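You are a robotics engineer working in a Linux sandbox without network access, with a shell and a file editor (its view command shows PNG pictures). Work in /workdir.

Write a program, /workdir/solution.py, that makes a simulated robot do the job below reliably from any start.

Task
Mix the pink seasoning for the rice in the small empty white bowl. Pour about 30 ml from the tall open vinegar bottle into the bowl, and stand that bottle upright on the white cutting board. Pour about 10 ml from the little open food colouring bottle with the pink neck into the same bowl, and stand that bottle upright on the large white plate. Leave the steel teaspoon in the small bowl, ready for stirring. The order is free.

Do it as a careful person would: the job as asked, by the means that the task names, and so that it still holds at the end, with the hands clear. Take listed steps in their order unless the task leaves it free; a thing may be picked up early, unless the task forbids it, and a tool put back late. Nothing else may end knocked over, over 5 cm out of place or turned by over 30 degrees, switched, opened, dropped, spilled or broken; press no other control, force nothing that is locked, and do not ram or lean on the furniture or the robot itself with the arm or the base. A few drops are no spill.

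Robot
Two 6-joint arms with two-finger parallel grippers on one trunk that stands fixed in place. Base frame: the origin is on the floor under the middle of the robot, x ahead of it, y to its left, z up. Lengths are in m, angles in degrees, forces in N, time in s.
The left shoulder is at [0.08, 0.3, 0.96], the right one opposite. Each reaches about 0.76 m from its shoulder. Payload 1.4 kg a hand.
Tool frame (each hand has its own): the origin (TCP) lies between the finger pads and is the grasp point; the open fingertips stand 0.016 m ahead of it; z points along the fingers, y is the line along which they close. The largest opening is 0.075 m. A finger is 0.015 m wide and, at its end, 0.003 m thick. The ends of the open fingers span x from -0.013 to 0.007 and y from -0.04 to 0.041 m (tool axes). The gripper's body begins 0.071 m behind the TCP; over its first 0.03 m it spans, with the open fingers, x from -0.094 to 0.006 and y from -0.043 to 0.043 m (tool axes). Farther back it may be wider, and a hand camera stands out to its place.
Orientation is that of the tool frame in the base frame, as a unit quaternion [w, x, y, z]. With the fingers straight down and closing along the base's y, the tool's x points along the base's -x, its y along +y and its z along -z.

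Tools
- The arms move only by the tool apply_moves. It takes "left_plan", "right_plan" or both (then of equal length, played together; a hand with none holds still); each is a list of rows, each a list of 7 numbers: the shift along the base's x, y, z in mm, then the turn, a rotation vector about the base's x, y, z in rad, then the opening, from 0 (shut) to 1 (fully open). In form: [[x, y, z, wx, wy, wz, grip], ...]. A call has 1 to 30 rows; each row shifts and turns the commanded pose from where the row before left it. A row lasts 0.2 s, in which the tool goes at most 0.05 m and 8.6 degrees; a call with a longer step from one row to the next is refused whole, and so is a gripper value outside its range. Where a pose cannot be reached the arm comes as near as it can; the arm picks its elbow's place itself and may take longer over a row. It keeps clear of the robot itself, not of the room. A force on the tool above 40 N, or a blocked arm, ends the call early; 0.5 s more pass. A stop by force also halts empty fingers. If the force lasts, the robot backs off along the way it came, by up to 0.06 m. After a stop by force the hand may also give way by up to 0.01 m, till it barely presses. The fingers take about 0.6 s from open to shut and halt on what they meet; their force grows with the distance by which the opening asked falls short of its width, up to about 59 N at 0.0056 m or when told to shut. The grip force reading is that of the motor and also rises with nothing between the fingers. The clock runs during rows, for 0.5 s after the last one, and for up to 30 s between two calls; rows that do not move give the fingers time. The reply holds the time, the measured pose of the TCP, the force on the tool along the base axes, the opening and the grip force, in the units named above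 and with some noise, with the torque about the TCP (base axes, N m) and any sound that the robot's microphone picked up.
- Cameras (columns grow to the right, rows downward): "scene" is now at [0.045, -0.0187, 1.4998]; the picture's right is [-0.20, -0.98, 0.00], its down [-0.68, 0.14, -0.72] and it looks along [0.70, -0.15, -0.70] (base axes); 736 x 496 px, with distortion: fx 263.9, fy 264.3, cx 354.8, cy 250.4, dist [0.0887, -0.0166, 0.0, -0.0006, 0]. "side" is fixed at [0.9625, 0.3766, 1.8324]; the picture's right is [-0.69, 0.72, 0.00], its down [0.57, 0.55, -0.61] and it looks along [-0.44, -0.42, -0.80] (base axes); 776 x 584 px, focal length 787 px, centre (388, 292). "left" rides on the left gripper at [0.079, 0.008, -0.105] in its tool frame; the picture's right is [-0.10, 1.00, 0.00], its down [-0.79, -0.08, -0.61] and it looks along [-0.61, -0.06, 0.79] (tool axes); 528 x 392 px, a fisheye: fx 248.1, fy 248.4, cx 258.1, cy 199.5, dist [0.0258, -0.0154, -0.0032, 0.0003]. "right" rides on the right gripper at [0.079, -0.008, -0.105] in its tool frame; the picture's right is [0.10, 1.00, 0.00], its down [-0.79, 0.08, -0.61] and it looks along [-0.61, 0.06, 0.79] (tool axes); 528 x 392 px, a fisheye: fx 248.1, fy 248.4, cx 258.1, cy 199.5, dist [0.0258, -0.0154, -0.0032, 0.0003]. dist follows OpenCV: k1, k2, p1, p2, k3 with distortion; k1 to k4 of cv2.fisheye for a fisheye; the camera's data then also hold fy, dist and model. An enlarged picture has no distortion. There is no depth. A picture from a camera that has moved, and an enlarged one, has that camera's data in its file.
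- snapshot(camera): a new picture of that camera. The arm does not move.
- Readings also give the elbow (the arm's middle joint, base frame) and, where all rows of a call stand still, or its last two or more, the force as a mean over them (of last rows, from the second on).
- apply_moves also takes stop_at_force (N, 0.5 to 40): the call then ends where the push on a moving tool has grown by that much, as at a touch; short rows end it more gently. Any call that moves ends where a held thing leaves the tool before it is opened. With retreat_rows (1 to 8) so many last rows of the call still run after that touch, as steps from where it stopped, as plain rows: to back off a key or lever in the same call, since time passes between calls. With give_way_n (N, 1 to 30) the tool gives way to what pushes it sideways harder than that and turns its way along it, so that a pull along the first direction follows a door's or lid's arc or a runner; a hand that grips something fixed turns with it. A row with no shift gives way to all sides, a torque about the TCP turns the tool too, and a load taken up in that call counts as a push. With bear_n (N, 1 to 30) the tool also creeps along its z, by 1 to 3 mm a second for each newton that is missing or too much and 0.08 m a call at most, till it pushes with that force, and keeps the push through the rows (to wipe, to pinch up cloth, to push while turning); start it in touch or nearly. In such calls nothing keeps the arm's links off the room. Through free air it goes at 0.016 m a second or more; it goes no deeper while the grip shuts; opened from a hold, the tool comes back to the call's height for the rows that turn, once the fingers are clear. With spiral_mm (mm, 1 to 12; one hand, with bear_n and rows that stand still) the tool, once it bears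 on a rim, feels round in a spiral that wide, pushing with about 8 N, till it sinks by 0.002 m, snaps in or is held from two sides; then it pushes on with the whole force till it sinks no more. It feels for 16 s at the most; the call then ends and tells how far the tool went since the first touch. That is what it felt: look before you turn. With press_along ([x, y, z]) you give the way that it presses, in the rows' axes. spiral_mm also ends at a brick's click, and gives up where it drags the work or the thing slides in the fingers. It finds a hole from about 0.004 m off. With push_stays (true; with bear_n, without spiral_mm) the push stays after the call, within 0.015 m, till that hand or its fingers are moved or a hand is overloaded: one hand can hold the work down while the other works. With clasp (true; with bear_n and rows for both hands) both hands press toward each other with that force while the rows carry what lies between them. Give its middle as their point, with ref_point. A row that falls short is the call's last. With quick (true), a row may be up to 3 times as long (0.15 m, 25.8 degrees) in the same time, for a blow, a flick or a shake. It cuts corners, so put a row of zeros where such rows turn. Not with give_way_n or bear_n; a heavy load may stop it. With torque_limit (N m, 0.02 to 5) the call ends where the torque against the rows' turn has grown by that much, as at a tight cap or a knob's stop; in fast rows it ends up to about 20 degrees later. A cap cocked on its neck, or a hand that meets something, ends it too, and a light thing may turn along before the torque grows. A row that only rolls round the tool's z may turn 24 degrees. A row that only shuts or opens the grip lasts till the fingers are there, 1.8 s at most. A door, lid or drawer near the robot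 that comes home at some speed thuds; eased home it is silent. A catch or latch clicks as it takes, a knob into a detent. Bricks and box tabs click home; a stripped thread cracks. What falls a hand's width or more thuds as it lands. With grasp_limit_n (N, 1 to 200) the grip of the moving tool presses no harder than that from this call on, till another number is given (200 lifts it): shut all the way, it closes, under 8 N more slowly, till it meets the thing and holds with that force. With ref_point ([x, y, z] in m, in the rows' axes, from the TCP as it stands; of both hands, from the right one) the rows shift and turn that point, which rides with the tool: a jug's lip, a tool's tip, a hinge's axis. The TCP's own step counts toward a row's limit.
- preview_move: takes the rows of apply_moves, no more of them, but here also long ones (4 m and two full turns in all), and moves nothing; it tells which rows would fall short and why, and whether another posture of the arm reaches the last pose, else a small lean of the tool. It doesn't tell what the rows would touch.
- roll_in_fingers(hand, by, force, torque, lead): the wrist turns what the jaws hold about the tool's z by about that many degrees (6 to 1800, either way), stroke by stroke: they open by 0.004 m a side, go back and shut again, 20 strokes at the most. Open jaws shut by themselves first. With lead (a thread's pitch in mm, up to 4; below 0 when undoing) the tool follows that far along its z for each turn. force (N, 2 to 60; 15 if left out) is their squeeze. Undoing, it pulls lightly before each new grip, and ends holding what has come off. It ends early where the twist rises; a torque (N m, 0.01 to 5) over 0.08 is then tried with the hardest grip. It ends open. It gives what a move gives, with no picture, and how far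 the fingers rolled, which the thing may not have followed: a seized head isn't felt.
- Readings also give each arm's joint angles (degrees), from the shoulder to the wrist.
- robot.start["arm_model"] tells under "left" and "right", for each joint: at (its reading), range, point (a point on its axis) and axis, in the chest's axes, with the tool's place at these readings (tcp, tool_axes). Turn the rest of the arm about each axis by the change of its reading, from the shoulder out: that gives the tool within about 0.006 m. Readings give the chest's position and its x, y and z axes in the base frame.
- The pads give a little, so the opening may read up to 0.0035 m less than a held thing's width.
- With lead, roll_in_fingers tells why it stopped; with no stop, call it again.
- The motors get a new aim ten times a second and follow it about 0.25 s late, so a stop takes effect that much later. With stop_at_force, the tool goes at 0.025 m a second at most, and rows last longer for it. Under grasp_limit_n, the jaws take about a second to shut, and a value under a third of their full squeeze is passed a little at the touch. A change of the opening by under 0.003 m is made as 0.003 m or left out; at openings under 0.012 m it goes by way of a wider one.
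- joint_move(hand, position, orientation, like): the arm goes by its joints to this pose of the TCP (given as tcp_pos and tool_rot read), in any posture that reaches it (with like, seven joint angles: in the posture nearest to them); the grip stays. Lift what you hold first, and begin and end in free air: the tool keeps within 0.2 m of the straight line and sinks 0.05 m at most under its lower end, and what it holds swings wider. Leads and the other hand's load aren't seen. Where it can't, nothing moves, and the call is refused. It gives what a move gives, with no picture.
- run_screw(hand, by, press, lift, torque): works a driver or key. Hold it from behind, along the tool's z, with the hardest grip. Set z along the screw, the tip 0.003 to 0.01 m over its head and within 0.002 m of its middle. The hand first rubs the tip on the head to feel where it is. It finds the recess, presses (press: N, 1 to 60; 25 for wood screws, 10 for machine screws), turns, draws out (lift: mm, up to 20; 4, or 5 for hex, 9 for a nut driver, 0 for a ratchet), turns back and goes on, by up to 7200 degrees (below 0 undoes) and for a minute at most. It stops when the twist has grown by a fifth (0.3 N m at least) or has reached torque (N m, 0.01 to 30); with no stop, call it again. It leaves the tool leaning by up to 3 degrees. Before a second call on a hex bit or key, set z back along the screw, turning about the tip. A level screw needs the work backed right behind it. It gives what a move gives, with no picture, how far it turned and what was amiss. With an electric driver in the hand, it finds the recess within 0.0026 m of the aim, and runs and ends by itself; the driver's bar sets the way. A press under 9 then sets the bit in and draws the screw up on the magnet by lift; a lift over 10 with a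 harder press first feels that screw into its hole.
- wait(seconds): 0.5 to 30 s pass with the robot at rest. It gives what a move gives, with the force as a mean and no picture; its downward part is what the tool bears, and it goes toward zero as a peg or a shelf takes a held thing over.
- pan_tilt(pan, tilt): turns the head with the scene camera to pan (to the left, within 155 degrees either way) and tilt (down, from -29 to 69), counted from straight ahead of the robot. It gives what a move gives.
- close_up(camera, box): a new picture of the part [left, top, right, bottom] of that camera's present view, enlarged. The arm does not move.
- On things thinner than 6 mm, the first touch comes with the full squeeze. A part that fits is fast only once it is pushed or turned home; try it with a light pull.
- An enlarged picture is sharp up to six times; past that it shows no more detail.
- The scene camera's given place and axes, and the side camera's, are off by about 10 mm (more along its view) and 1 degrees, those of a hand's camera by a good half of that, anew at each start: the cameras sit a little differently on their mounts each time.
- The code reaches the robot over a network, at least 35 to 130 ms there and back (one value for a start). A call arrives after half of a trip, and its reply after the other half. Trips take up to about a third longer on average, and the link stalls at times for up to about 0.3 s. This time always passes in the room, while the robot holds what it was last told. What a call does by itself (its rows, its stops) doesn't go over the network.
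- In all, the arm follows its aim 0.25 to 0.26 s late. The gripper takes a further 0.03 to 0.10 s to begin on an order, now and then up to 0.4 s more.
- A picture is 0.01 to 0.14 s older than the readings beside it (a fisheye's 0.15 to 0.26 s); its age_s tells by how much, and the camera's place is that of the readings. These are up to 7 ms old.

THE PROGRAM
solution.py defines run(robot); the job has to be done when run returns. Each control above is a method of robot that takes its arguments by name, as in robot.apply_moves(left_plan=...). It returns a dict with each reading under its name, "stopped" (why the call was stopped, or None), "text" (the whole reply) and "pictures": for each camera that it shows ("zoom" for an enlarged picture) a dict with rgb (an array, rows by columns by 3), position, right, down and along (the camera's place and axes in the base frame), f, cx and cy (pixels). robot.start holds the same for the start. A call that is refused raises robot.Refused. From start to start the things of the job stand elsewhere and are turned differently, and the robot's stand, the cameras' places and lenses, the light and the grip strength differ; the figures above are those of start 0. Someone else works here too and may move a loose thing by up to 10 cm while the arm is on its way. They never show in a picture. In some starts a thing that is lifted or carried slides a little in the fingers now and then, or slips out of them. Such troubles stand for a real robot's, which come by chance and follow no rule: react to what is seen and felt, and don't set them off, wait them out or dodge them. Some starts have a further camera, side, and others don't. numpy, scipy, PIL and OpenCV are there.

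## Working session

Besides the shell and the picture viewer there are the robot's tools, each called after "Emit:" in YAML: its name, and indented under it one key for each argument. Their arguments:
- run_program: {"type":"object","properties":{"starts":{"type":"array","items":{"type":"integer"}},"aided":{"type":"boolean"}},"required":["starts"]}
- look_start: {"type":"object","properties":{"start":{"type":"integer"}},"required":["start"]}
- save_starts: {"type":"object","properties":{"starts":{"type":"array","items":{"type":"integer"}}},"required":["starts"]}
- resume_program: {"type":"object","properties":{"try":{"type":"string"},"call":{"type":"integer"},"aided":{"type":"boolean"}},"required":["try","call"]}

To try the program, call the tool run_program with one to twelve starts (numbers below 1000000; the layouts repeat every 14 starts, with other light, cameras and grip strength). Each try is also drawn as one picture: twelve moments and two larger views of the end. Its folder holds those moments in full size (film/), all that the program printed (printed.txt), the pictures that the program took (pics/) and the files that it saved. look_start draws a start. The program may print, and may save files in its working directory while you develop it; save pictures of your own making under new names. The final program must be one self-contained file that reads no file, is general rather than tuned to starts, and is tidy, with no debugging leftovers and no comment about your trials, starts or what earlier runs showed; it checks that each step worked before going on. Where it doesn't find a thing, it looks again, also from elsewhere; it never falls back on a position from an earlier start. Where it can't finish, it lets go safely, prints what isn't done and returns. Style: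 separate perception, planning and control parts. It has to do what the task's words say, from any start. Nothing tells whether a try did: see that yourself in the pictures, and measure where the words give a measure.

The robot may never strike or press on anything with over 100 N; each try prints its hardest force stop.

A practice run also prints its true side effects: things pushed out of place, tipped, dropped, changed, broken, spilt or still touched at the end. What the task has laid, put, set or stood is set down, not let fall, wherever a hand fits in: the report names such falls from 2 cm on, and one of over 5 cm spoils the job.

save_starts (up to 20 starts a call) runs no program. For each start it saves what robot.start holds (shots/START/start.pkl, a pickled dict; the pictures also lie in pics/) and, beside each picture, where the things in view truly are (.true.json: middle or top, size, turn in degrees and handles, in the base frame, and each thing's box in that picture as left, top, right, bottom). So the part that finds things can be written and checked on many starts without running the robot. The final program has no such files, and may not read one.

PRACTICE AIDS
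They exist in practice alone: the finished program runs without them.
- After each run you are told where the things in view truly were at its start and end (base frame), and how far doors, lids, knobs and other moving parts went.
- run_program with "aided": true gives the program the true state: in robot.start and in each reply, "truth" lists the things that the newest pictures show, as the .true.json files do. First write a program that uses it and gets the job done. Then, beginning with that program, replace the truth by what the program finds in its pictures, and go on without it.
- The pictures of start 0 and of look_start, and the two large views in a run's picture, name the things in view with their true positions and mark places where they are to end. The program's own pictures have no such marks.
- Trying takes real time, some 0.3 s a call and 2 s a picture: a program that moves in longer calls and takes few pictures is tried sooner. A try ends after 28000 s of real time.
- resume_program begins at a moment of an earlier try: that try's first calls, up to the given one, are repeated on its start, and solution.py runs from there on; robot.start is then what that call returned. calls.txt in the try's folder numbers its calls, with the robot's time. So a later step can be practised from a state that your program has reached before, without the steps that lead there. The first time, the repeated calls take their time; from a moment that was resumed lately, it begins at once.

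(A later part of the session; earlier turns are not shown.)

View /workdir/view/a.png

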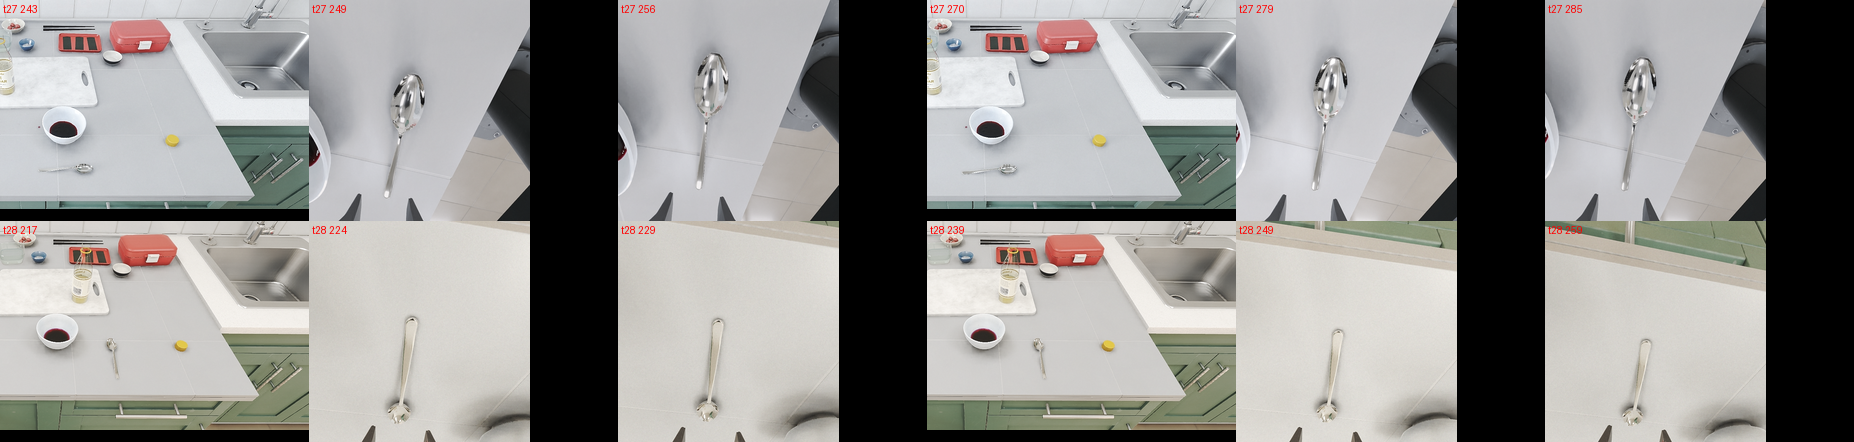

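View /workdir/view/b.png

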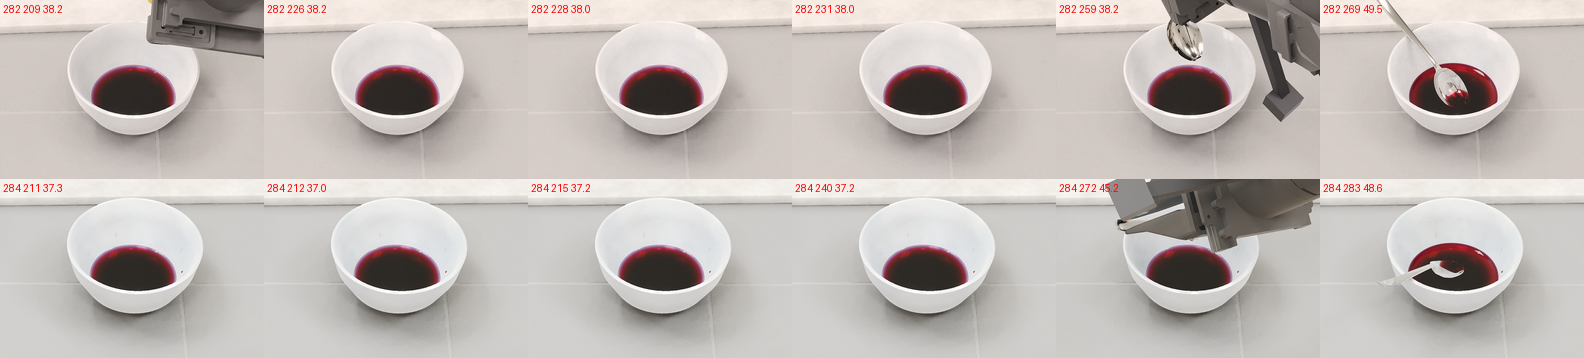

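Emit:
run_program:
  starts: [285,286,287,288,289,290,291,292,293,294,295,296]

```text
start 285: the program ran to its end; ended at 513 s after 297 calls; force stops 0; side effects: colouring tipped; spilled 12 ml or g; colouring was dropped, not set down; something was spilt; picture: runs/052_start285/film.png
truly, at the start (base frame, m): rice vinegar bottle middle [0.44, -0.271, 0.999], turned 11.0 degrees; small rice bowl middle [0.537, -0.008, 0.93], turned -87.0 degrees; board top [0.765, 0.03, 0.911], turned -88.0 degrees; food colouring bottle middle [0.579, 0.129, 0.943], turned 61.0 degrees; serving plate top [0.52, 0.27, 0.906], turned -90.0 degrees; teaspoon middle [0.393, -0.082, 0.907], turned -143.0 degrees; vinegar cap middle [0.5, -0.35, 0.908], turned -90.0 degrees; serving plate middle [0.52, 0.27, 0.91], turned -90.0 degrees; colouring cap middle [0.6, 0.38, 0.908], turned -90.0 degrees; right unit drawer middle [0.577, -0.25, 0.78], slid to 0.0 (shut 0.0, open 0.475); right middle cupboard door middle [0.379, 0.226, 0.51], turned to 0.0 degrees (shut 0.0, open 108.0)
truly, at the end (base frame, m): rice vinegar bottle middle [0.615, -0.198, 0.999], turned 20.0 degrees; small rice bowl middle [0.537, -0.008, 0.93], turned -87.0 degrees; board top [0.765, 0.03, 0.911], turned -88.0 degrees; food colouring bottle middle [0.562, 0.081, 0.916], turned -79.0 degrees; serving plate top [0.52, 0.27, 0.906], turned -90.0 degrees; teaspoon middle [0.393, -0.082, 0.907], turned -143.0 degrees
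truly, parts that move: right unit drawer slides from 0 (shut) to 475 (open) mm: 0 at the start, 0 to 0 on the way, 0 at the end; right middle cupboard door turns from 0 (shut) to 108 (open) degrees: 0 at the start, 0 to 0 on the way, 0 at the end; lunch box catch turns from 0 (shut) to 100 (open) degrees: 0 at the start, 0 to 0 on the way, 0 at the end; lunch box lid turns from 0 (shut) to 105 (open) degrees: -0 at the start, -0 to -0 on the way, -0 at the end
Trying again: the left arm has stopped in row 9 (left hand): the held thing left the tool; the commanded pose is now the measured one
Trying again: the left hand's camera does not find the colouring bottle
Trying again: the left hand's camera does not find the colouring bottle
Trying again: the left hand's camera does not find the colouring bottle
Trying again: the left hand's camera does not find the colouring bottle
Trying again: the left hand's camera does not find the colouring bottle
Trying again: the left hand's camera does not find the colouring bottle
Trying again: the left hand's camera does not find the colouring bottle
Trying again: the left hand's camera does not find the colouring bottle
Trying again: the left hand's camera does not find the colouring bottle
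Trying again: the left hand's camera does not find the colouring bottle
Trying again: the left hand's camera does not find the colouring bottle
Giving up on the step serve
Cannot go on: GiveUp('no more vinegar comes out')
Giving up on the step serve
NOT done: 0.0 of 10 ml colouring poured
NOT done: colouring bottle on the plate
NOT done: 0.0 of 30 ml vinegar poured
NOT done: vinegar bottle on the board
Done: spoon in the bowl

start 286: the program ran to its end; ended at 486 s after 283 calls; force stops 0; side effects: none; picture: runs/052_start286/film.png
truly, at the start (base frame, m): rice vinegar bottle middle [0.582, -0.207, 0.999], turned -82.0 degrees; small rice bowl middle [0.521, -0.063, 0.93], turned 21.0 degrees; board top [0.765, 0.03, 0.911], turned -88.0 degrees; food colouring bottle middle [0.563, 0.077, 0.943], turned -152.0 degrees; serving plate top [0.428, 0.366, 0.906], turned 75.0 degrees; teaspoon middle [0.385, 0.074, 0.907], turned 97.0 degrees; vinegar cap middle [0.5, -0.35, 0.908], turned -90.0 degrees; serving plate middle [0.428, 0.366, 0.91], turned 75.0 degrees; right unit drawer middle [0.577, -0.25, 0.78], slid to 0.0 (shut 0.0, open 0.475); colouring cap middle [0.6, 0.38, 0.908], turned -90.0 degrees
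truly, at the end (base frame, m): rice vinegar bottle middle [0.692, -0.095, 1.01], turned -71.0 degrees; small rice bowl middle [0.521, -0.063, 0.93], turned 21.0 degrees; board top [0.765, 0.03, 0.911], turned -88.0 degrees; food colouring bottle middle [0.433, 0.355, 0.949], turned -98.0 degrees; serving plate top [0.428, 0.366, 0.906], turned 75.0 degrees; teaspoon middle [0.559, -0.089, 0.954], turned 144.0 degrees; serving plate middle [0.428, 0.366, 0.91], turned 75.0 degrees; vinegar cap middle [0.5, -0.35, 0.908], turned -90.0 degrees
truly, parts that move: right unit drawer slides from 0 (shut) to 475 (open) mm: 0 at the start, 0 to 0 on the way, 0 at the end; lunch box catch turns from 0 (shut) to 100 (open) degrees: 0 at the start, 0 to 0 on the way, 0 at the end; lunch box lid turns from 0 (shut) to 105 (open) degrees: -0 at the start, -0 to -0 on the way, -0 at the end; right middle cupboard door turns from 0 (shut) to 108 (open) degrees: 0 at the start, 0 to 0 on the way, 0 at the end
Trying again: the left arm has stopped in row 8 (left hand): the held thing left the tool; the commanded pose is now the measured one
Done: 9.3 of 10 ml colouring poured
Done: colouring bottle on the plate
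Done: 33.9 of 30 ml vinegar poured
Done: vinegar bottle on the board
Done: spoon in the bowl

start 287: the program ran to its end; ended at 635 s after 378 calls; force stops 0; side effects: none; picture: runs/052_start287/film.png
truly, at the start (base frame, m): rice vinegar bottle middle [0.687, -0.268, 0.999], turned 53.0 degrees; small rice bowl middle [0.563, -0.138, 0.93], turned 70.0 degrees; board top [0.815, -0.02, 0.911], turned -88.0 degrees; food colouring bottle middle [0.648, 0.002, 0.943], turned -78.0 degrees; serving plate top [0.488, 0.258, 0.906], turned 174.0 degrees; teaspoon middle [0.414, -0.032, 0.907], turned -98.0 degrees; serving plate middle [0.488, 0.258, 0.91], turned 174.0 degrees; vinegar cap middle [0.55, -0.4, 0.908], turned -90.0 degrees; right unit drawer middle [0.627, -0.3, 0.78], slid to 0.0 (shut 0.0, open 0.475); colouring cap middle [0.65, 0.33, 0.908], turned -90.0 degrees; right middle cupboard door middle [0.429, 0.176, 0.51], turned to 0.0 degrees (shut 0.0, open 108.0)
truly, at the end (base frame, m): rice vinegar bottle middle [0.759, -0.139, 1.01], turned 76.0 degrees; small rice bowl middle [0.563, -0.138, 0.93], turned 70.0 degrees; board top [0.815, -0.02, 0.911], turned -88.0 degrees; food colouring bottle middle [0.501, 0.257, 0.949], turned -43.0 degrees; serving plate top [0.488, 0.258, 0.906], turned 174.0 degrees; teaspoon middle [0.594, -0.13, 0.948], turned -171.0 degrees; vinegar cap middle [0.55, -0.4, 0.908], turned -90.0 degrees
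truly, parts that move: right unit drawer slides from 0 (shut) to 475 (open) mm: 0 at the start, 0 to 0 on the way, 0 at the end; right middle cupboard door turns from 0 (shut) to 108 (open) degrees: 0 at the start, 0 to 0 on the way, 0 at the end; lunch box catch turns from 0 (shut) to 100 (open) degrees: 0 at the start, 0 to 0 on the way, 0 at the end; lunch box lid turns from 0 (shut) to 105 (open) degrees: -0 at the start, -0 to -0 on the way, -0 at the end
Trying again: the right arm has stopped in row 8 (right hand): the held thing left the tool; the commanded pose is now the measured one
Done: 18.8 of 10 ml colouring poured
Done: colouring bottle on the plate
Done: 28.0 of 30 ml vinegar poured
Done: vinegar bottle on the board
Done: spoon in the bowl

start 288: the program ran to its end; ended at 408 s after 236 calls; force stops 0; side effects: none; picture: runs/052_start288/film.png
truly, at the start (base frame, m): rice vinegar bottle middle [0.44, -0.178, 0.999], turned -157.0 degrees; small rice bowl middle [0.524, -0.049, 0.93], turned 66.0 degrees; board top [0.765, 0.03, 0.911], turned -88.0 degrees; food colouring bottle middle [0.584, 0.116, 0.943], turned 26.0 degrees; serving plate top [0.468, 0.379, 0.906], turned -95.0 degrees; teaspoon middle [0.41, -0.05, 0.907], turned -90.0 degrees; vinegar cap middle [0.5, -0.35, 0.908], turned -90.0 degrees; serving plate middle [0.468, 0.379, 0.91], turned -95.0 degrees; right unit drawer middle [0.577, -0.25, 0.78], slid to 0.0 (shut 0.0, open 0.475); colouring cap middle [0.6, 0.38, 0.908], turned -90.0 degrees; right middle cupboard door middle [0.379, 0.226, 0.51], turned to 0.0 degrees (shut 0.0, open 108.0)
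truly, at the end (base frame, m): rice vinegar bottle middle [0.715, 0.108, 1.01], turned -134.0 degrees; small rice bowl middle [0.524, -0.049, 0.93], turned 66.0 degrees; board top [0.765, 0.03, 0.911], turned -89.0 degrees; food colouring bottle middle [0.478, 0.38, 0.949], turned 55.0 degrees; serving plate top [0.468, 0.379, 0.906], turned -95.0 degrees; teaspoon middle [0.55, -0.023, 0.95], turned -145.0 degrees; serving plate middle [0.468, 0.379, 0.91], turned -95.0 degrees
truly, parts that move: right unit drawer slides from 0 (shut) to 475 (open) mm: 0 at the start, 0 to 0 on the way, 0 at the end; right middle cupboard door turns from 0 (shut) to 108 (open) degrees: 0 at the start, 0 to 0 on the way, 0 at the end
Done: 10.0 of 10 ml colouring poured
Done: colouring bottle on the plate
Done: 29.9 of 30 ml vinegar poured
Done: vinegar bottle on the board
Done: spoon in the bowl

start 289: the program ran to its end; ended at 380 s after 230 calls; force stops 0; side effects: none; picture: runs/052_start289/film.png
truly, at the start (base frame, m): rice vinegar bottle middle [0.558, -0.1, 0.999], turned 16.0 degrees; small rice bowl middle [0.519, 0.055, 0.93], turned 121.0 degrees; board top [0.765, 0.03, 0.911], turned -88.0 degrees; food colouring bottle middle [0.391, 0.064, 0.943], turned -163.0 degrees; serving plate top [0.52, 0.27, 0.906], turned -90.0 degrees; teaspoon middle [0.418, -0.108, 0.907], turned 81.0 degrees; serving plate middle [0.52, 0.27, 0.91], turned -90.0 degrees; vinegar cap middle [0.5, -0.35, 0.908], turned -90.0 degrees; right unit drawer middle [0.577, -0.25, 0.78], slid to 0.0 (shut 0.0, open 0.475); colouring cap middle [0.6, 0.38, 0.908], turned -90.0 degrees; right middle cupboard door middle [0.379, 0.226, 0.51], turned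 to 0.0 degrees (shut 0.0, open 108.0)
truly, at the end (base frame, m): rice vinegar bottle middle [0.702, -0.068, 1.01], turned -12.0 degrees; small rice bowl middle [0.519, 0.055, 0.93], turned 121.0 degrees; board top [0.765, 0.03, 0.911], turned -89.0 degrees; food colouring bottle middle [0.528, 0.27, 0.949], turned -136.0 degrees; serving plate top [0.52, 0.27, 0.906], turned -90.0 degrees; teaspoon middle [0.495, 0.074, 0.948], turned -36.0 degrees
truly, parts that move: right unit drawer slides from 0 (shut) to 475 (open) mm: 0 at the start, 0 to 0 on the way, 0 at the end; right middle cupboard door turns from 0 (shut) to 108 (open) degrees: 0 at the start, 0 to 0 on the way, 0 at the end; lunch box catch turns from 0 (shut) to 100 (open) degrees: 0 at the start, 0 to 0 on the way, 0 at the end
Done: 9.0 of 10 ml colouring poured
Done: colouring bottle on the plate
Done: 30.2 of 30 ml vinegar poured
Done: vinegar bottle on the board
Done: spoon in the bowl

start 290: the program ran to its end; ended at 542 s after 318 calls; force stops 0; side effects: none; picture: runs/052_start290/film.png
truly, at the start (base frame, m): rice vinegar bottle middle [0.528, -0.256, 0.999], turned -111.0 degrees; small rice bowl middle [0.6, -0.107, 0.93], turned 179.0 degrees; board top [0.815, -0.02, 0.911], turned -88.0 degrees; food colouring bottle middle [0.512, 0.001, 0.943], turned 116.0 degrees; serving plate top [0.464, 0.208, 0.906], turned -1.0 degrees; teaspoon middle [0.441, -0.05, 0.907], turned 101.0 degrees; serving plate middle [0.464, 0.208, 0.91], turned -1.0 degrees; vinegar cap middle [0.55, -0.4, 0.908], turned -90.0 degrees; right unit drawer middle [0.627, -0.3, 0.78], slid to 0.0 (shut 0.0, open 0.475); colouring cap middle [0.65, 0.33, 0.908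], turned -90.0 degrees; right middle cupboard door middle [0.429, 0.176, 0.51], turned to 0.0 degrees (shut 0.0, open 108.0)
truly, at the end (base frame, m): rice vinegar bottle middle [0.745, -0.154, 1.01], turned -79.0 degrees; small rice bowl middle [0.6, -0.107, 0.93], turned 179.0 degrees; board top [0.815, -0.02, 0.911], turned -89.0 degrees; food colouring bottle middle [0.473, 0.194, 0.949], turned 154.0 degrees; serving plate top [0.464, 0.208, 0.906], turned -1.0 degrees; teaspoon middle [0.633, -0.107, 0.949], turned 168.0 degrees
truly, parts that move: right unit drawer slides from 0 (shut) to 475 (open) mm: 0 at the start, 0 to 0 on the way, 0 at the end; right middle cupboard door turns from 0 (shut) to 108 (open) degrees: 0 at the start, 0 to 0 on the way, 0 at the end; lunch box catch turns from 0 (shut) to 100 (open) degrees: 0 at the start, 0 to 0 on the way, 0 at the end
Trying again: the colouring is not quite where it was expected
Trying again: the right arm has stopped in row 7 (right hand): the held thing left the tool; the commanded pose is now the measured one
Done: 9.2 of 10 ml colouring poured
Done: colouring bottle on the plate
Done: 30.9 of 30 ml vinegar poured
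Done: vinegar bottle on the board
Done: spoon in the bowl

start 291: the program ran to its end; ended at 402 s after 244 calls; force stops 0; side effects: none; picture: runs/052_start291/film.png
truly, at the start (base frame, m): rice vinegar bottle middle [0.574, -0.292, 0.999], turned 67.0 degrees; small rice bowl middle [0.528, 0.059, 0.93], turned 39.0 degrees; board top [0.765, 0.08, 0.911], turned -88.0 degrees; food colouring bottle middle [0.383, 0.19, 0.943], turned -17.0 degrees; serving plate top [0.52, 0.32, 0.906], turned -90.0 degrees; teaspoon middle [0.39, 0.041, 0.907], turned 111.0 degrees; vinegar cap middle [0.5, -0.3, 0.908], turned -90.0 degrees; serving plate middle [0.52, 0.32, 0.91], turned -90.0 degrees; right unit drawer middle [0.577, -0.2, 0.78], slid to 0.0 (shut 0.0, open 0.475); colouring cap middle [0.6, 0.43, 0.908], turned -90.0 degrees; right middle cupboard door middle [0.379, 0.276, 0.51], turned to 0.0 degrees (shut 0.0, open 108.0)
truly, at the end (base frame, m): rice vinegar bottle middle [0.717, -0.036, 1.01], turned 126.0 degrees; small rice bowl middle [0.528, 0.059, 0.93], turned 39.0 degrees; board top [0.765, 0.08, 0.911], turned -88.0 degrees; food colouring bottle middle [0.535, 0.326, 0.949], turned -13.0 degrees; serving plate top [0.52, 0.32, 0.906], turned -90.0 degrees; teaspoon middle [0.556, 0.042, 0.949], turned 136.0 degrees
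truly, parts that move: right unit drawer slides from 0 (shut) to 475 (open) mm: 0 at the start, 0 to 0 on the way, 0 at the end; right middle cupboard door turns from 0 (shut) to 108 (open) degrees: 0 at the start, 0 to 0 on the way, 0 at the end; lunch box catch turns from 0 (shut) to 100 (open) degrees: 0 at the start, 0 to 0 on the way, 0 at the end; lunch box lid turns from 0 (shut) to 105 (open) degrees: -0 at the start, -0 to -0 on the way, -0 at the end
Done: 9.3 of 10 ml colouring poured
Done: colouring bottle on the plate
Done: 30.8 of 30 ml vinegar poured
Done: vinegar bottle on the board
Done: spoon in the bowl

start 292: the program ran to its end; ended at 430 s after 268 calls; force stops 0; side effects: none; picture: runs/052_start292/film.png
truly, at the start (base frame, m): rice vinegar bottle middle [0.55, -0.15, 0.999], turned 102.0 degrees; small rice bowl middle [0.595, -0.03, 0.93], turned 105.0 degrees; board top [0.815, -0.02, 0.911], turned -88.0 degrees; food colouring bottle middle [0.473, 0.054, 0.943], turned 7.0 degrees; serving plate top [0.487, 0.229, 0.906], turned -104.0 degrees; teaspoon middle [0.409, -0.114, 0.907], turned 89.0 degrees; serving plate middle [0.487, 0.229, 0.91], turned -104.0 degrees; vinegar cap middle [0.55, -0.4, 0.908], turned -90.0 degrees; right unit drawer middle [0.627, -0.3, 0.78], slid to 0.0 (shut 0.0, open 0.475); colouring cap middle [0.65, 0.33, 0.908], turned -90.0 degrees; right middle cupboard door middle [0.429, 0.176, 0.51], turned to 0.0 degrees (shut 0.0, open 108.0)
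truly, at the end (base frame, m): rice vinegar bottle middle [0.759, -0.118, 1.01], turned 79.0 degrees; small rice bowl middle [0.595, -0.03, 0.93], turned 106.0 degrees; board top [0.815, -0.02, 0.911], turned -88.0 degrees; food colouring bottle middle [0.497, 0.231, 0.949], turned 30.0 degrees; serving plate top [0.487, 0.229, 0.906], turned -104.0 degrees; teaspoon middle [0.63, -0.018, 0.95], turned -140.0 degrees
truly, parts that move: right unit drawer slides from 0 (shut) to 475 (open) mm: 0 at the start, 0 to 0 on the way, 0 at the end; right middle cupboard door turns from 0 (shut) to 108 (open) degrees: 0 at the start, 0 to 0 on the way, 0 at the end; lunch box catch turns from 0 (shut) to 100 (open) degrees: 0 at the start, 0 to 0 on the way, 0 at the end
Trying again: the spoon is not where it was
Done: 9.4 of 10 ml colouring poured
Done: colouring bottle on the plate
Done: 32.5 of 30 ml vinegar poured
Done: vinegar bottle on the board
Done: spoon in the bowl

start 293: the program ran to its end; ended at 517 s after 305 calls; force stops 0; side effects: none; picture: runs/052_start293/film.png
truly, at the start (base frame, m): rice vinegar bottle middle [0.384, -0.239, 0.999], turned 55.0 degrees; small rice bowl middle [0.527, -0.084, 0.93], turned -21.0 degrees; board top [0.765, 0.03, 0.911], turned -88.0 degrees; food colouring bottle middle [0.574, 0.077, 0.943], turned 134.0 degrees; serving plate top [0.52, 0.27, 0.906], turned -90.0 degrees; teaspoon middle [0.392, -0.083, 0.907], turned 90.0 degrees; vinegar cap middle [0.5, -0.35, 0.908], turned -90.0 degrees; serving plate middle [0.52, 0.27, 0.91], turned -90.0 degrees; colouring cap middle [0.6, 0.38, 0.908], turned -90.0 degrees; right unit drawer middle [0.577, -0.25, 0.78], slid to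 0.0 (shut 0.0, open 0.475); right middle cupboard door middle [0.379, 0.226, 0.51], turned to 0.0 degrees (shut 0.0, open 108.0)
truly, at the end (base frame, m): rice vinegar bottle middle [0.689, 0.102, 1.01], turned 93.0 degrees; small rice bowl middle [0.527, -0.084, 0.93], turned -21.0 degrees; board top [0.765, 0.03, 0.911], turned -89.0 degrees; food colouring bottle middle [0.518, 0.262, 0.949], turned 127.0 degrees; serving plate top [0.52, 0.27, 0.906], turned -90.0 degrees; teaspoon middle [0.518, -0.052, 0.949], turned -63.0 degrees
truly, parts that move: right unit drawer slides from 0 (shut) to 475 (open) mm: 0 at the start, 0 to 0 on the way, 0 at the end; right middle cupboard door turns from 0 (shut) to 108 (open) degrees: 0 at the start, 0 to 0 on the way, 0 at the end
Done: 9.3 of 10 ml colouring poured
Done: colouring bottle on the plate
Done: 30.5 of 30 ml vinegar poured
Done: vinegar bottle on the board
Done: spoon in the bowl

start 294: the program ran to its end; ended at 413 s after 241 calls; force stops 0; side effects: none; picture: runs/052_start294/film.png
truly, at the start (base frame, m): rice vinegar bottle middle [0.629, -0.229, 0.999], turned -92.0 degrees; small rice bowl middle [0.502, -0.042, 0.93], turned 126.0 degrees; board top [0.815, -0.02, 0.911], turned -88.0 degrees; food colouring bottle middle [0.62, -0.039, 0.943], turned -17.0 degrees; serving plate top [0.57, 0.22, 0.906], turned -90.0 degrees; teaspoon middle [0.452, -0.214, 0.907], turned -162.0 degrees; vinegar cap middle [0.55, -0.4, 0.908], turned -90.0 degrees; serving plate middle [0.57, 0.22, 0.91], turned -90.0 degrees; right unit drawer middle [0.627, -0.3, 0.78], slid to 0.0 (shut 0.0, open 0.475); colouring cap middle [0.65, 0.33, 0.908], turned -90.0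 degrees; right middle cupboard door middle [0.429, 0.176, 0.51], turned to 0.0 degrees (shut 0.0, open 108.0)
truly, at the end (base frame, m): rice vinegar bottle middle [0.75, -0.123, 1.01], turned -94.0 degrees; small rice bowl middle [0.502, -0.042, 0.93], turned 126.0 degrees; board top [0.815, -0.02, 0.911], turned -88.0 degrees; food colouring bottle middle [0.575, 0.215, 0.949], turned 7.0 degrees; serving plate top [0.57, 0.22, 0.906], turned -90.0 degrees; teaspoon middle [0.538, -0.027, 0.951], turned -159.0 degrees
truly, parts that move: right unit drawer slides from 0 (shut) to 475 (open) mm: 0 at the start, 0 to 0 on the way, 0 at the end; right middle cupboard door turns from 0 (shut) to 108 (open) degrees: 0 at the start, 0 to 0 on the way, 0 at the end; lunch box catch turns from 0 (shut) to 100 (open) degrees: 0 at the start, 0 to 0 on the way, 0 at the end
Done: 9.4 of 10 ml colouring poured
Done: colouring bottle on the plate
Done: 33.9 of 30 ml vinegar poured
Done: vinegar bottle on the board
Done: spoon in the bowl

start 295: the program ran to its end; ended at 448 s after 275 calls; force stops 0; side effects: none; picture: runs/052_start295/film.png
truly, at the start (base frame, m): rice vinegar bottle middle [0.526, -0.28, 0.999], turned 117.0 degrees; small rice bowl middle [0.552, -0.116, 0.93], turned 173.0 degrees; board top [0.765, -0.07, 0.911], turned -88.0 degrees; food colouring bottle middle [0.42, 0.016, 0.943], turned 169.0 degrees; serving plate top [0.435, 0.205, 0.906], turned 89.0 degrees; teaspoon middle [0.379, -0.257, 0.907], turned 92.0 degrees; serving plate middle [0.435, 0.205, 0.91], turned 89.0 degrees; vinegar cap middle [0.5, -0.45, 0.908], turned -90.0 degrees; right unit drawer middle [0.577, -0.35, 0.78], slid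 to 0.0 (shut 0.0, open 0.475); colouring cap middle [0.6, 0.28, 0.908], turned -90.0 degrees; left middle cupboard door middle [0.379, 0.574, 0.51], turned to 0.0 degrees (shut 0.0, open 108.0)
truly, at the end (base frame, m): rice vinegar bottle middle [0.72, -0.162, 1.01], turned 100.0 degrees; small rice bowl middle [0.552, -0.116, 0.93], turned 173.0 degrees; board top [0.765, -0.07, 0.911], turned -89.0 degrees; food colouring bottle middle [0.437, 0.215, 0.949], turned 178.0 degrees; serving plate top [0.435, 0.205, 0.906], turned 89.0 degrees; teaspoon middle [0.587, -0.111, 0.95], turned 169.0 degrees; vinegar cap middle [0.5, -0.45, 0.908], turned -90.0 degrees
truly, parts that move: right unit drawer slides from 0 (shut) to 475 (open) mm: 0 at the start, 0 to 0 on the way, 0 at the end; left middle cupboard door turns from 0 (shut) to 108 (open) degrees: 0 at the start, 0 to 0 on the way, 0 at the end; lunch box catch turns from 0 (shut) to 100 (open) degrees: 0 at the start, 0 to 0 on the way, 0 at the end
Trying again: the right arm has stopped in row 8 (right hand): the held thing left the tool; the commanded pose is now the measured one
Done: 9.5 of 10 ml colouring poured
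Done: colouring bottle on the plate
Done: 31.0 of 30 ml vinegar poured
Done: vinegar bottle on the board
Done: spoon in the bowl

start 296: the program ran to its end; ended at 398 s after 235 calls; force stops 0; side effects: none; picture: runs/052_start296/film.png
truly, at the start (base frame, m): rice vinegar bottle middle [0.568, -0.224, 0.999], turned -75.0 degrees; small rice bowl middle [0.529, -0.008, 0.93], turned -125.0 degrees; board top [0.765, 0.03, 0.911], turned -88.0 degrees; food colouring bottle middle [0.482, 0.126, 0.943], turned 71.0 degrees; serving plate top [0.52, 0.27, 0.906], turned -90.0 degrees; teaspoon middle [0.372, 0.066, 0.907], turned -75.0 degrees; serving plate middle [0.52, 0.27, 0.91], turned -90.0 degrees; vinegar cap middle [0.5, -0.35, 0.908], turned -90.0 degrees; right unit drawer middle [0.577, -0.25, 0.78], slid to 0.0 (shut 0.0, open 0.475); colouring cap middle [0.6, 0.38, 0.908], turned -90.0 degrees; right middle cupboard door middle [0.379, 0.226, 0.51], turned to 0.0 degrees (shut 0.0, open 108.0)
truly, at the end (base frame, m): rice vinegar bottle middle [0.72, -0.066, 1.01], turned -59.0 degrees; small rice bowl middle [0.529, -0.008, 0.93], turned -125.0 degrees; board top [0.765, 0.03, 0.911], turned -89.0 degrees; food colouring bottle middle [0.53, 0.267, 0.949], turned 103.0 degrees; serving plate top [0.52, 0.27, 0.906], turned -90.0 degrees; teaspoon middle [0.565, 0.011, 0.951], turned -153.0 degrees
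truly, parts that move: right unit drawer slides from 0 (shut) to 475 (open) mm: 0 at the start, 0 to 0 on the way, 0 at the end; right middle cupboard door turns from 0 (shut) to 108 (open) degrees: 0 at the start, 0 to 0 on the way, 0 at the end; lunch box catch turns from 0 (shut) to 100 (open) degrees: 0 at the start, 0 to 0 on the way, 0 at the end; lunch box lid turns from 0 (shut) to 105 (open) degrees: -0 at the start, -0 to -0 on the way, -0 at the end
Done: 8.4 of 10 ml colouring poured
Done: colouring bottle on the plate
Done: 31.9 of 30 ml vinegar poured
Done: vinegar bottle on the board
Done: spoon in the bowl
```

```bash
cd /workdir/dev; sed -n 27,62p ../runs/052_start285/calls.txt | tr '\n' ';'; echo; ls ../runs/052_start285/pics/*.png | xargs -n1 basename | tr '\n' ' ' | sed 's/.png//g;s/_zoom/z/g'; echo; echo; sed -n 27,215p ../runs/052_start287/calls.txt | awk '{printf "%s:%s:%s ", $1,$2, substr($4,1,1)}'; echo;  ls ../runs/052_start287/pics/*.png | xargs -n1 basename | tr '\n' ' ' | sed 's/.png//g;s/_zoom/z/g'
```

```text
27 34.3 s apply_moves;28 38.8 s apply_moves;29 39.6 s apply_moves;30 39.6 s close_up;31 40.7 s close_up;32 40.8 s close_up;33 41.9 s apply_moves;34 42.0 s close_up;35 44.2 s apply_moves;36 45.2 s apply_moves;37 45.3 s close_up;38 49.0 s apply_moves;39 50.0 s apply_moves;40 51.0 s apply_moves;41 51.0 s close_up;42 52.7 s apply_moves;43 54.7 s apply_moves;44 55.7 s wait;45 57.7 s apply_moves;46 59.8 s apply_moves;47 59.9 s close_up;48 60.5 s close_up;49 63.1 s apply_moves;50 64.1 s wait;51 68.6 s apply_moves;52 68.7 s close_up;53 68.8 s close_up;54 75.0 s close_up;55 75.1 s close_up;56 77.6 s apply_moves;57 81.7 s apply_moves;58 82.4 s apply_moves;59 83.4 s apply_moves;60 83.5 s close_up;61 86.2 s apply_moves;62 86.3 s close_up;
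000_left 000_right 000_scene 000_side 007_left 011z 015z 016_right 020z 024z 026_scene 027z 028z 029z 031z 036z 037z 038z 040z 044z 049z 056z 057z 063z 064z 065z 067z 073z 075z 079z 081z 082z 088z 089z 090z 092z 099z 100z 105z 106z 107z 109z 115z 116z 121z 122z 123z 124z 129z 130z 135z 136z 137z 139z 143z 144z 149z 150z 151z 153z 157z 158z 163z 164z 165z 166z 171z 172z 177z 178z 179z 180z 185z 186z 190z 191z 192z 194z 198z 199z 204z 205z 206z 207z 211z 212z 217z 218z 219z 220z 225z 226z 230z 231z 232z 233z 238z 239z 240z 242z 244z 247_right 254_right 255z 257z 260_right 264z 265_right 268z 269_right 272z 273_right 277z 278_right 281z 282_right 285z 286_right 290z 291_right 294z 295_right 298z 299_right 303z 304_right 307z 308_right 311z 312_right 316z 317_right 320z 321_right 325_right 329_right 334_right 338z 339z 340z 

27:33.6:a 28:38.9:a 29:39.7:a 30:40.6:a 31:40.7:c 32:42.5:a 33:42.5:c 34:44.9:a 35:45.9:a 36:46.8:a 37:46.9:c 38:50.3:a 39:51.2:a 40:52.3:a 41:52.3:c 42:54.2:a 43:55.9:a 44:57.0:w 45:58.9:a 46:60.9:a 47:60.9:c 48:61.6:c 49:68.2:a 50:68.2:c 51:71.5:a 52:73.2:a 53:73.3:c 54:77.9:a 55:80.3:a 56:80.3:c 57:80.4:c 58:85.1:a 59:87.4:a 60:87.5:c 61:87.6:c 62:92.6:a 63:95.1:a 64:95.2:c 65:95.2:c 66:100.1:a 67:102.6:a 68:102.7:c 69:102.8:c 70:107.8:a 71:110.5:a 72:110.6:c 73:110.7:c 74:115.7:a 75:118.5:a 76:118.5:c 77:120.6:w 78:120.7:c 79:120.8:c 80:126.0:a 81:128.7:a 82:128.8:c 83:130.9:w 84:130.9:c 85:131.0:c 86:136.4:a 87:139.2:a 88:139.2:c 89:139.3:c 90:144.5:a 91:147.2:a 92:147.3:c 93:147.4:c 94:152.8:a 95:155.6:a 96:155.6:c 97:155.7:c 98:160.9:a 99:163.7:a 100:163.8:c 101:163.8:c 102:169.3:a 103:172.0:a 104:172.1:c 105:172.2:c 106:177.7:a 107:180.6:a 108:180.6:c 109:180.7:c 110:186.1:a 111:188.9:a 112:188.9:c 113:191.0:w 114:191.1:c 115:191.1:c 116:197.8:a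 117:198.8:a 118:198.8:c 119:199.3:c 120:201.7:a 121:202.7:a 122:203.6:a 123:204.6:a 124:206.4:a 125:206.4:c 126:206.9:c 127:208.5:a 128:210.7:a 129:214.5:a 130:214.6:c 131:214.6:c 132:220.4:c 133:220.5:c 134:222.0:a 135:227.8:a 136:228.6:a 137:228.6:c 138:230.6:a 139:230.6:c 140:233.1:a 141:234.0:a 142:234.0:c 143:237.5:a 144:237.5:c 145:239.4:a 146:241.1:a 147:242.2:w 148:244.1:a 149:246.1:a 150:246.1:c 151:253.1:a 152:254.0:a 153:254.1:c 154:254.2:c 155:256.6:a 156:257.5:a 157:258.5:a 158:259.4:a 159:261.2:a 160:261.2:c 161:262.9:a 162:265.0:a 163:268.6:a 164:268.7:c 165:268.8:c 166:274.7:c 167:274.7:c 168:274.9:c 169:275.0:c 170:281.6:c 171:281.7:c 172:283.8:w 173:283.8:c 174:286.5:a 175:290.5:a 176:291.3:a 177:292.2:a 178:292.3:c 179:294.1:a 180:295.1:a 181:295.1:c 182:297.4:a 183:297.4:c 184:300.8:a 185:301.8:a 186:301.9:c 187:303.4:a 188:304.6:a 189:305.6:w 190:307.6:a 191:309.7:a 192:309.8:s 193:310.4:c 194:316.9:a 195:316.9:c 196:319.9:a 197:321.7:a 198:321.7:s 199:326.5:a 200:328.8:a 201:328.9:c 202:329.0:s 203:333.7:a 204:336.1:a 205:336.1:c 206:336.2:s 207:341.2:a 208:343.8:a 209:343.8:c 210:343.9:s 211:348.9:a 212:351.5:a 213:351.6:c 214:351.6:s 215:356.9:a 
000_left 000_right 000_scene 000_side 007_left 011z 015z 016_right 020z 024z 026_scene 027z 028z 029z 031z 037z 039z 044z 049z 056z 057z 061z 065z 069z 070z 074z 075z 079z 080z 084z 085z 089z 090z 094z 096z 097z 101z 103z 104z 108z 109z 113z 114z 118z 119z 123z 124z 128z 129z 132z 133z 137z 139z 140z 144z 145z 151z 152z 157z 158z 159z 161z 165z 167z 171z 173z 180z 183z 184z 191z 195z 196z 197z 199z 200z 201z 202z 203z 205z 211z 214z 216z 219z 226_right 227z 229z 232_right 236z 237_right 240z 241_right 245z 246_right 249z 250_right 253z 254_right 258z 259_right 262z 264z 265_right 269z 271z 272_right 275z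 277z 278_right 282z 284z 285_right 288z 289_right 293_right 296_right 299_right 303z 304z 305z 306z 313z 316z 318z 321z 327z 332z 333z 336z 337_right 342_right 346z 347z 348z 350z 351z 352z 353z 354z 355z 361z 362z 363z 373z 384z 385z 386z 388z 389z 394z 402z 415z 422z 423z 424z 
```

View /workdir/runs/052_start285/film.png

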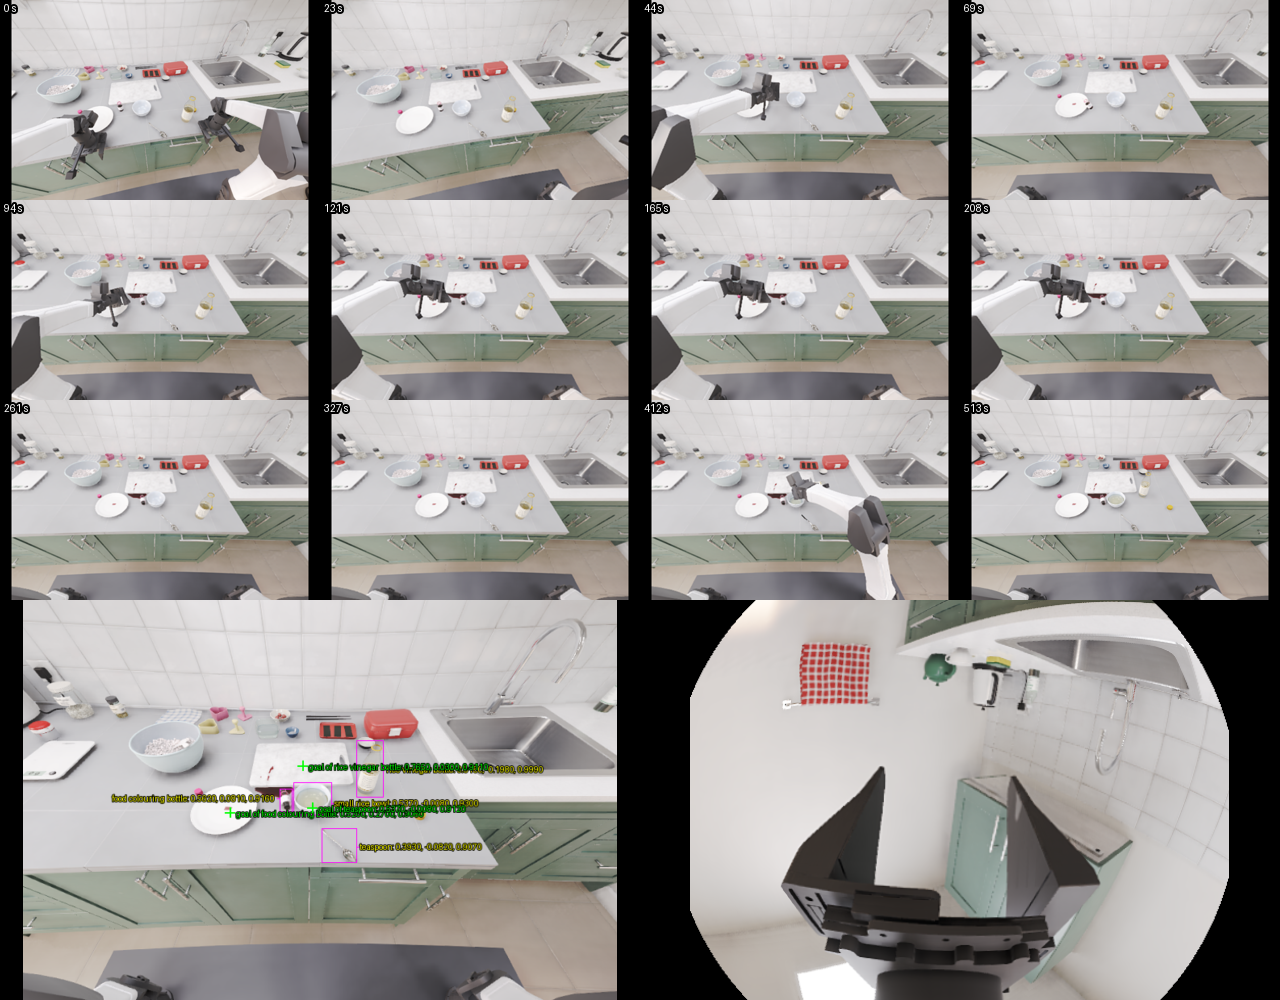

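```bash
cd /workdir; ls; ls dev | head -100; cmp solution.py dev/final_051.py && echo same; wc -l dev/parts/*; ls runs | tail -30
```

```text
dev
pics
runs
shots
solution.py
start0
view
__pycache__
a1.py
a10.py
a11.py
a12.py
a13.py
a14.py
a2.py
a3.pkl
a3.py
a4.py
a5.py
a6.py
a7.py
a8.py
a9.py
b1.py
b10.py
b11.py
b2.py
b3.py
b4.py
b5.py
b6.py
b7.py
b8.py
b9.py
build.py
c1.py
c10.py
c11.py
c12.py
c2.py
c3.py
c4.py
c5.py
c6.py
c7.py
c8.py
c9.py
cal.py
cases.pkl
coll.py
d1.py
d10.py
d11.py
d2.py
d3.py
d4.py
d5.py
d5a.txt
d5b.txt
d6.py
d7.py
d8.py
d8a.txt
d8b.txt
d8c.txt
d8d.txt
d9.py
dbg.py
ds.py
dsl.py
dump.py
e1.py
e2.py
e3.py
e30.py
e31.py
e32.py
e33.py
e34.py
e35.py
e36.py
e37.py
e38.py
e4.py
ed.py
ed_a.py
ed_b.py
ed_c.py
ed_d.py
ed_e.py
ends.py
ex.py
exp1.py
exp2.py
exp3.py
exp4.py
exp5.py
exp6.py
f1.py
f2.py
f3.py
f4.py
f5.py
f6.py
fake.py
far.py
final_033.py
same
   90 dev/parts/00_head.py
  139 dev/parts/10_geometry.py
  646 dev/parts/20_perception.py
  422 dev/parts/30_planning.py
  194 dev/parts/40_control.py
  408 dev/parts/50_job.py
 1899 total
045_start271
046_start270
047_start271
048_start270
049_start271
050_start271
051_start273
051_start274
051_start275
051_start276
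051_start277
051_start278
051_start279
051_start280
051_start281
051_start282
051_start283
051_start284
052_start285
052_start286
052_start287
052_start288
052_start289
052_start290
052_start291
052_start292
052_start293
052_start294
052_start295
052_start296
```

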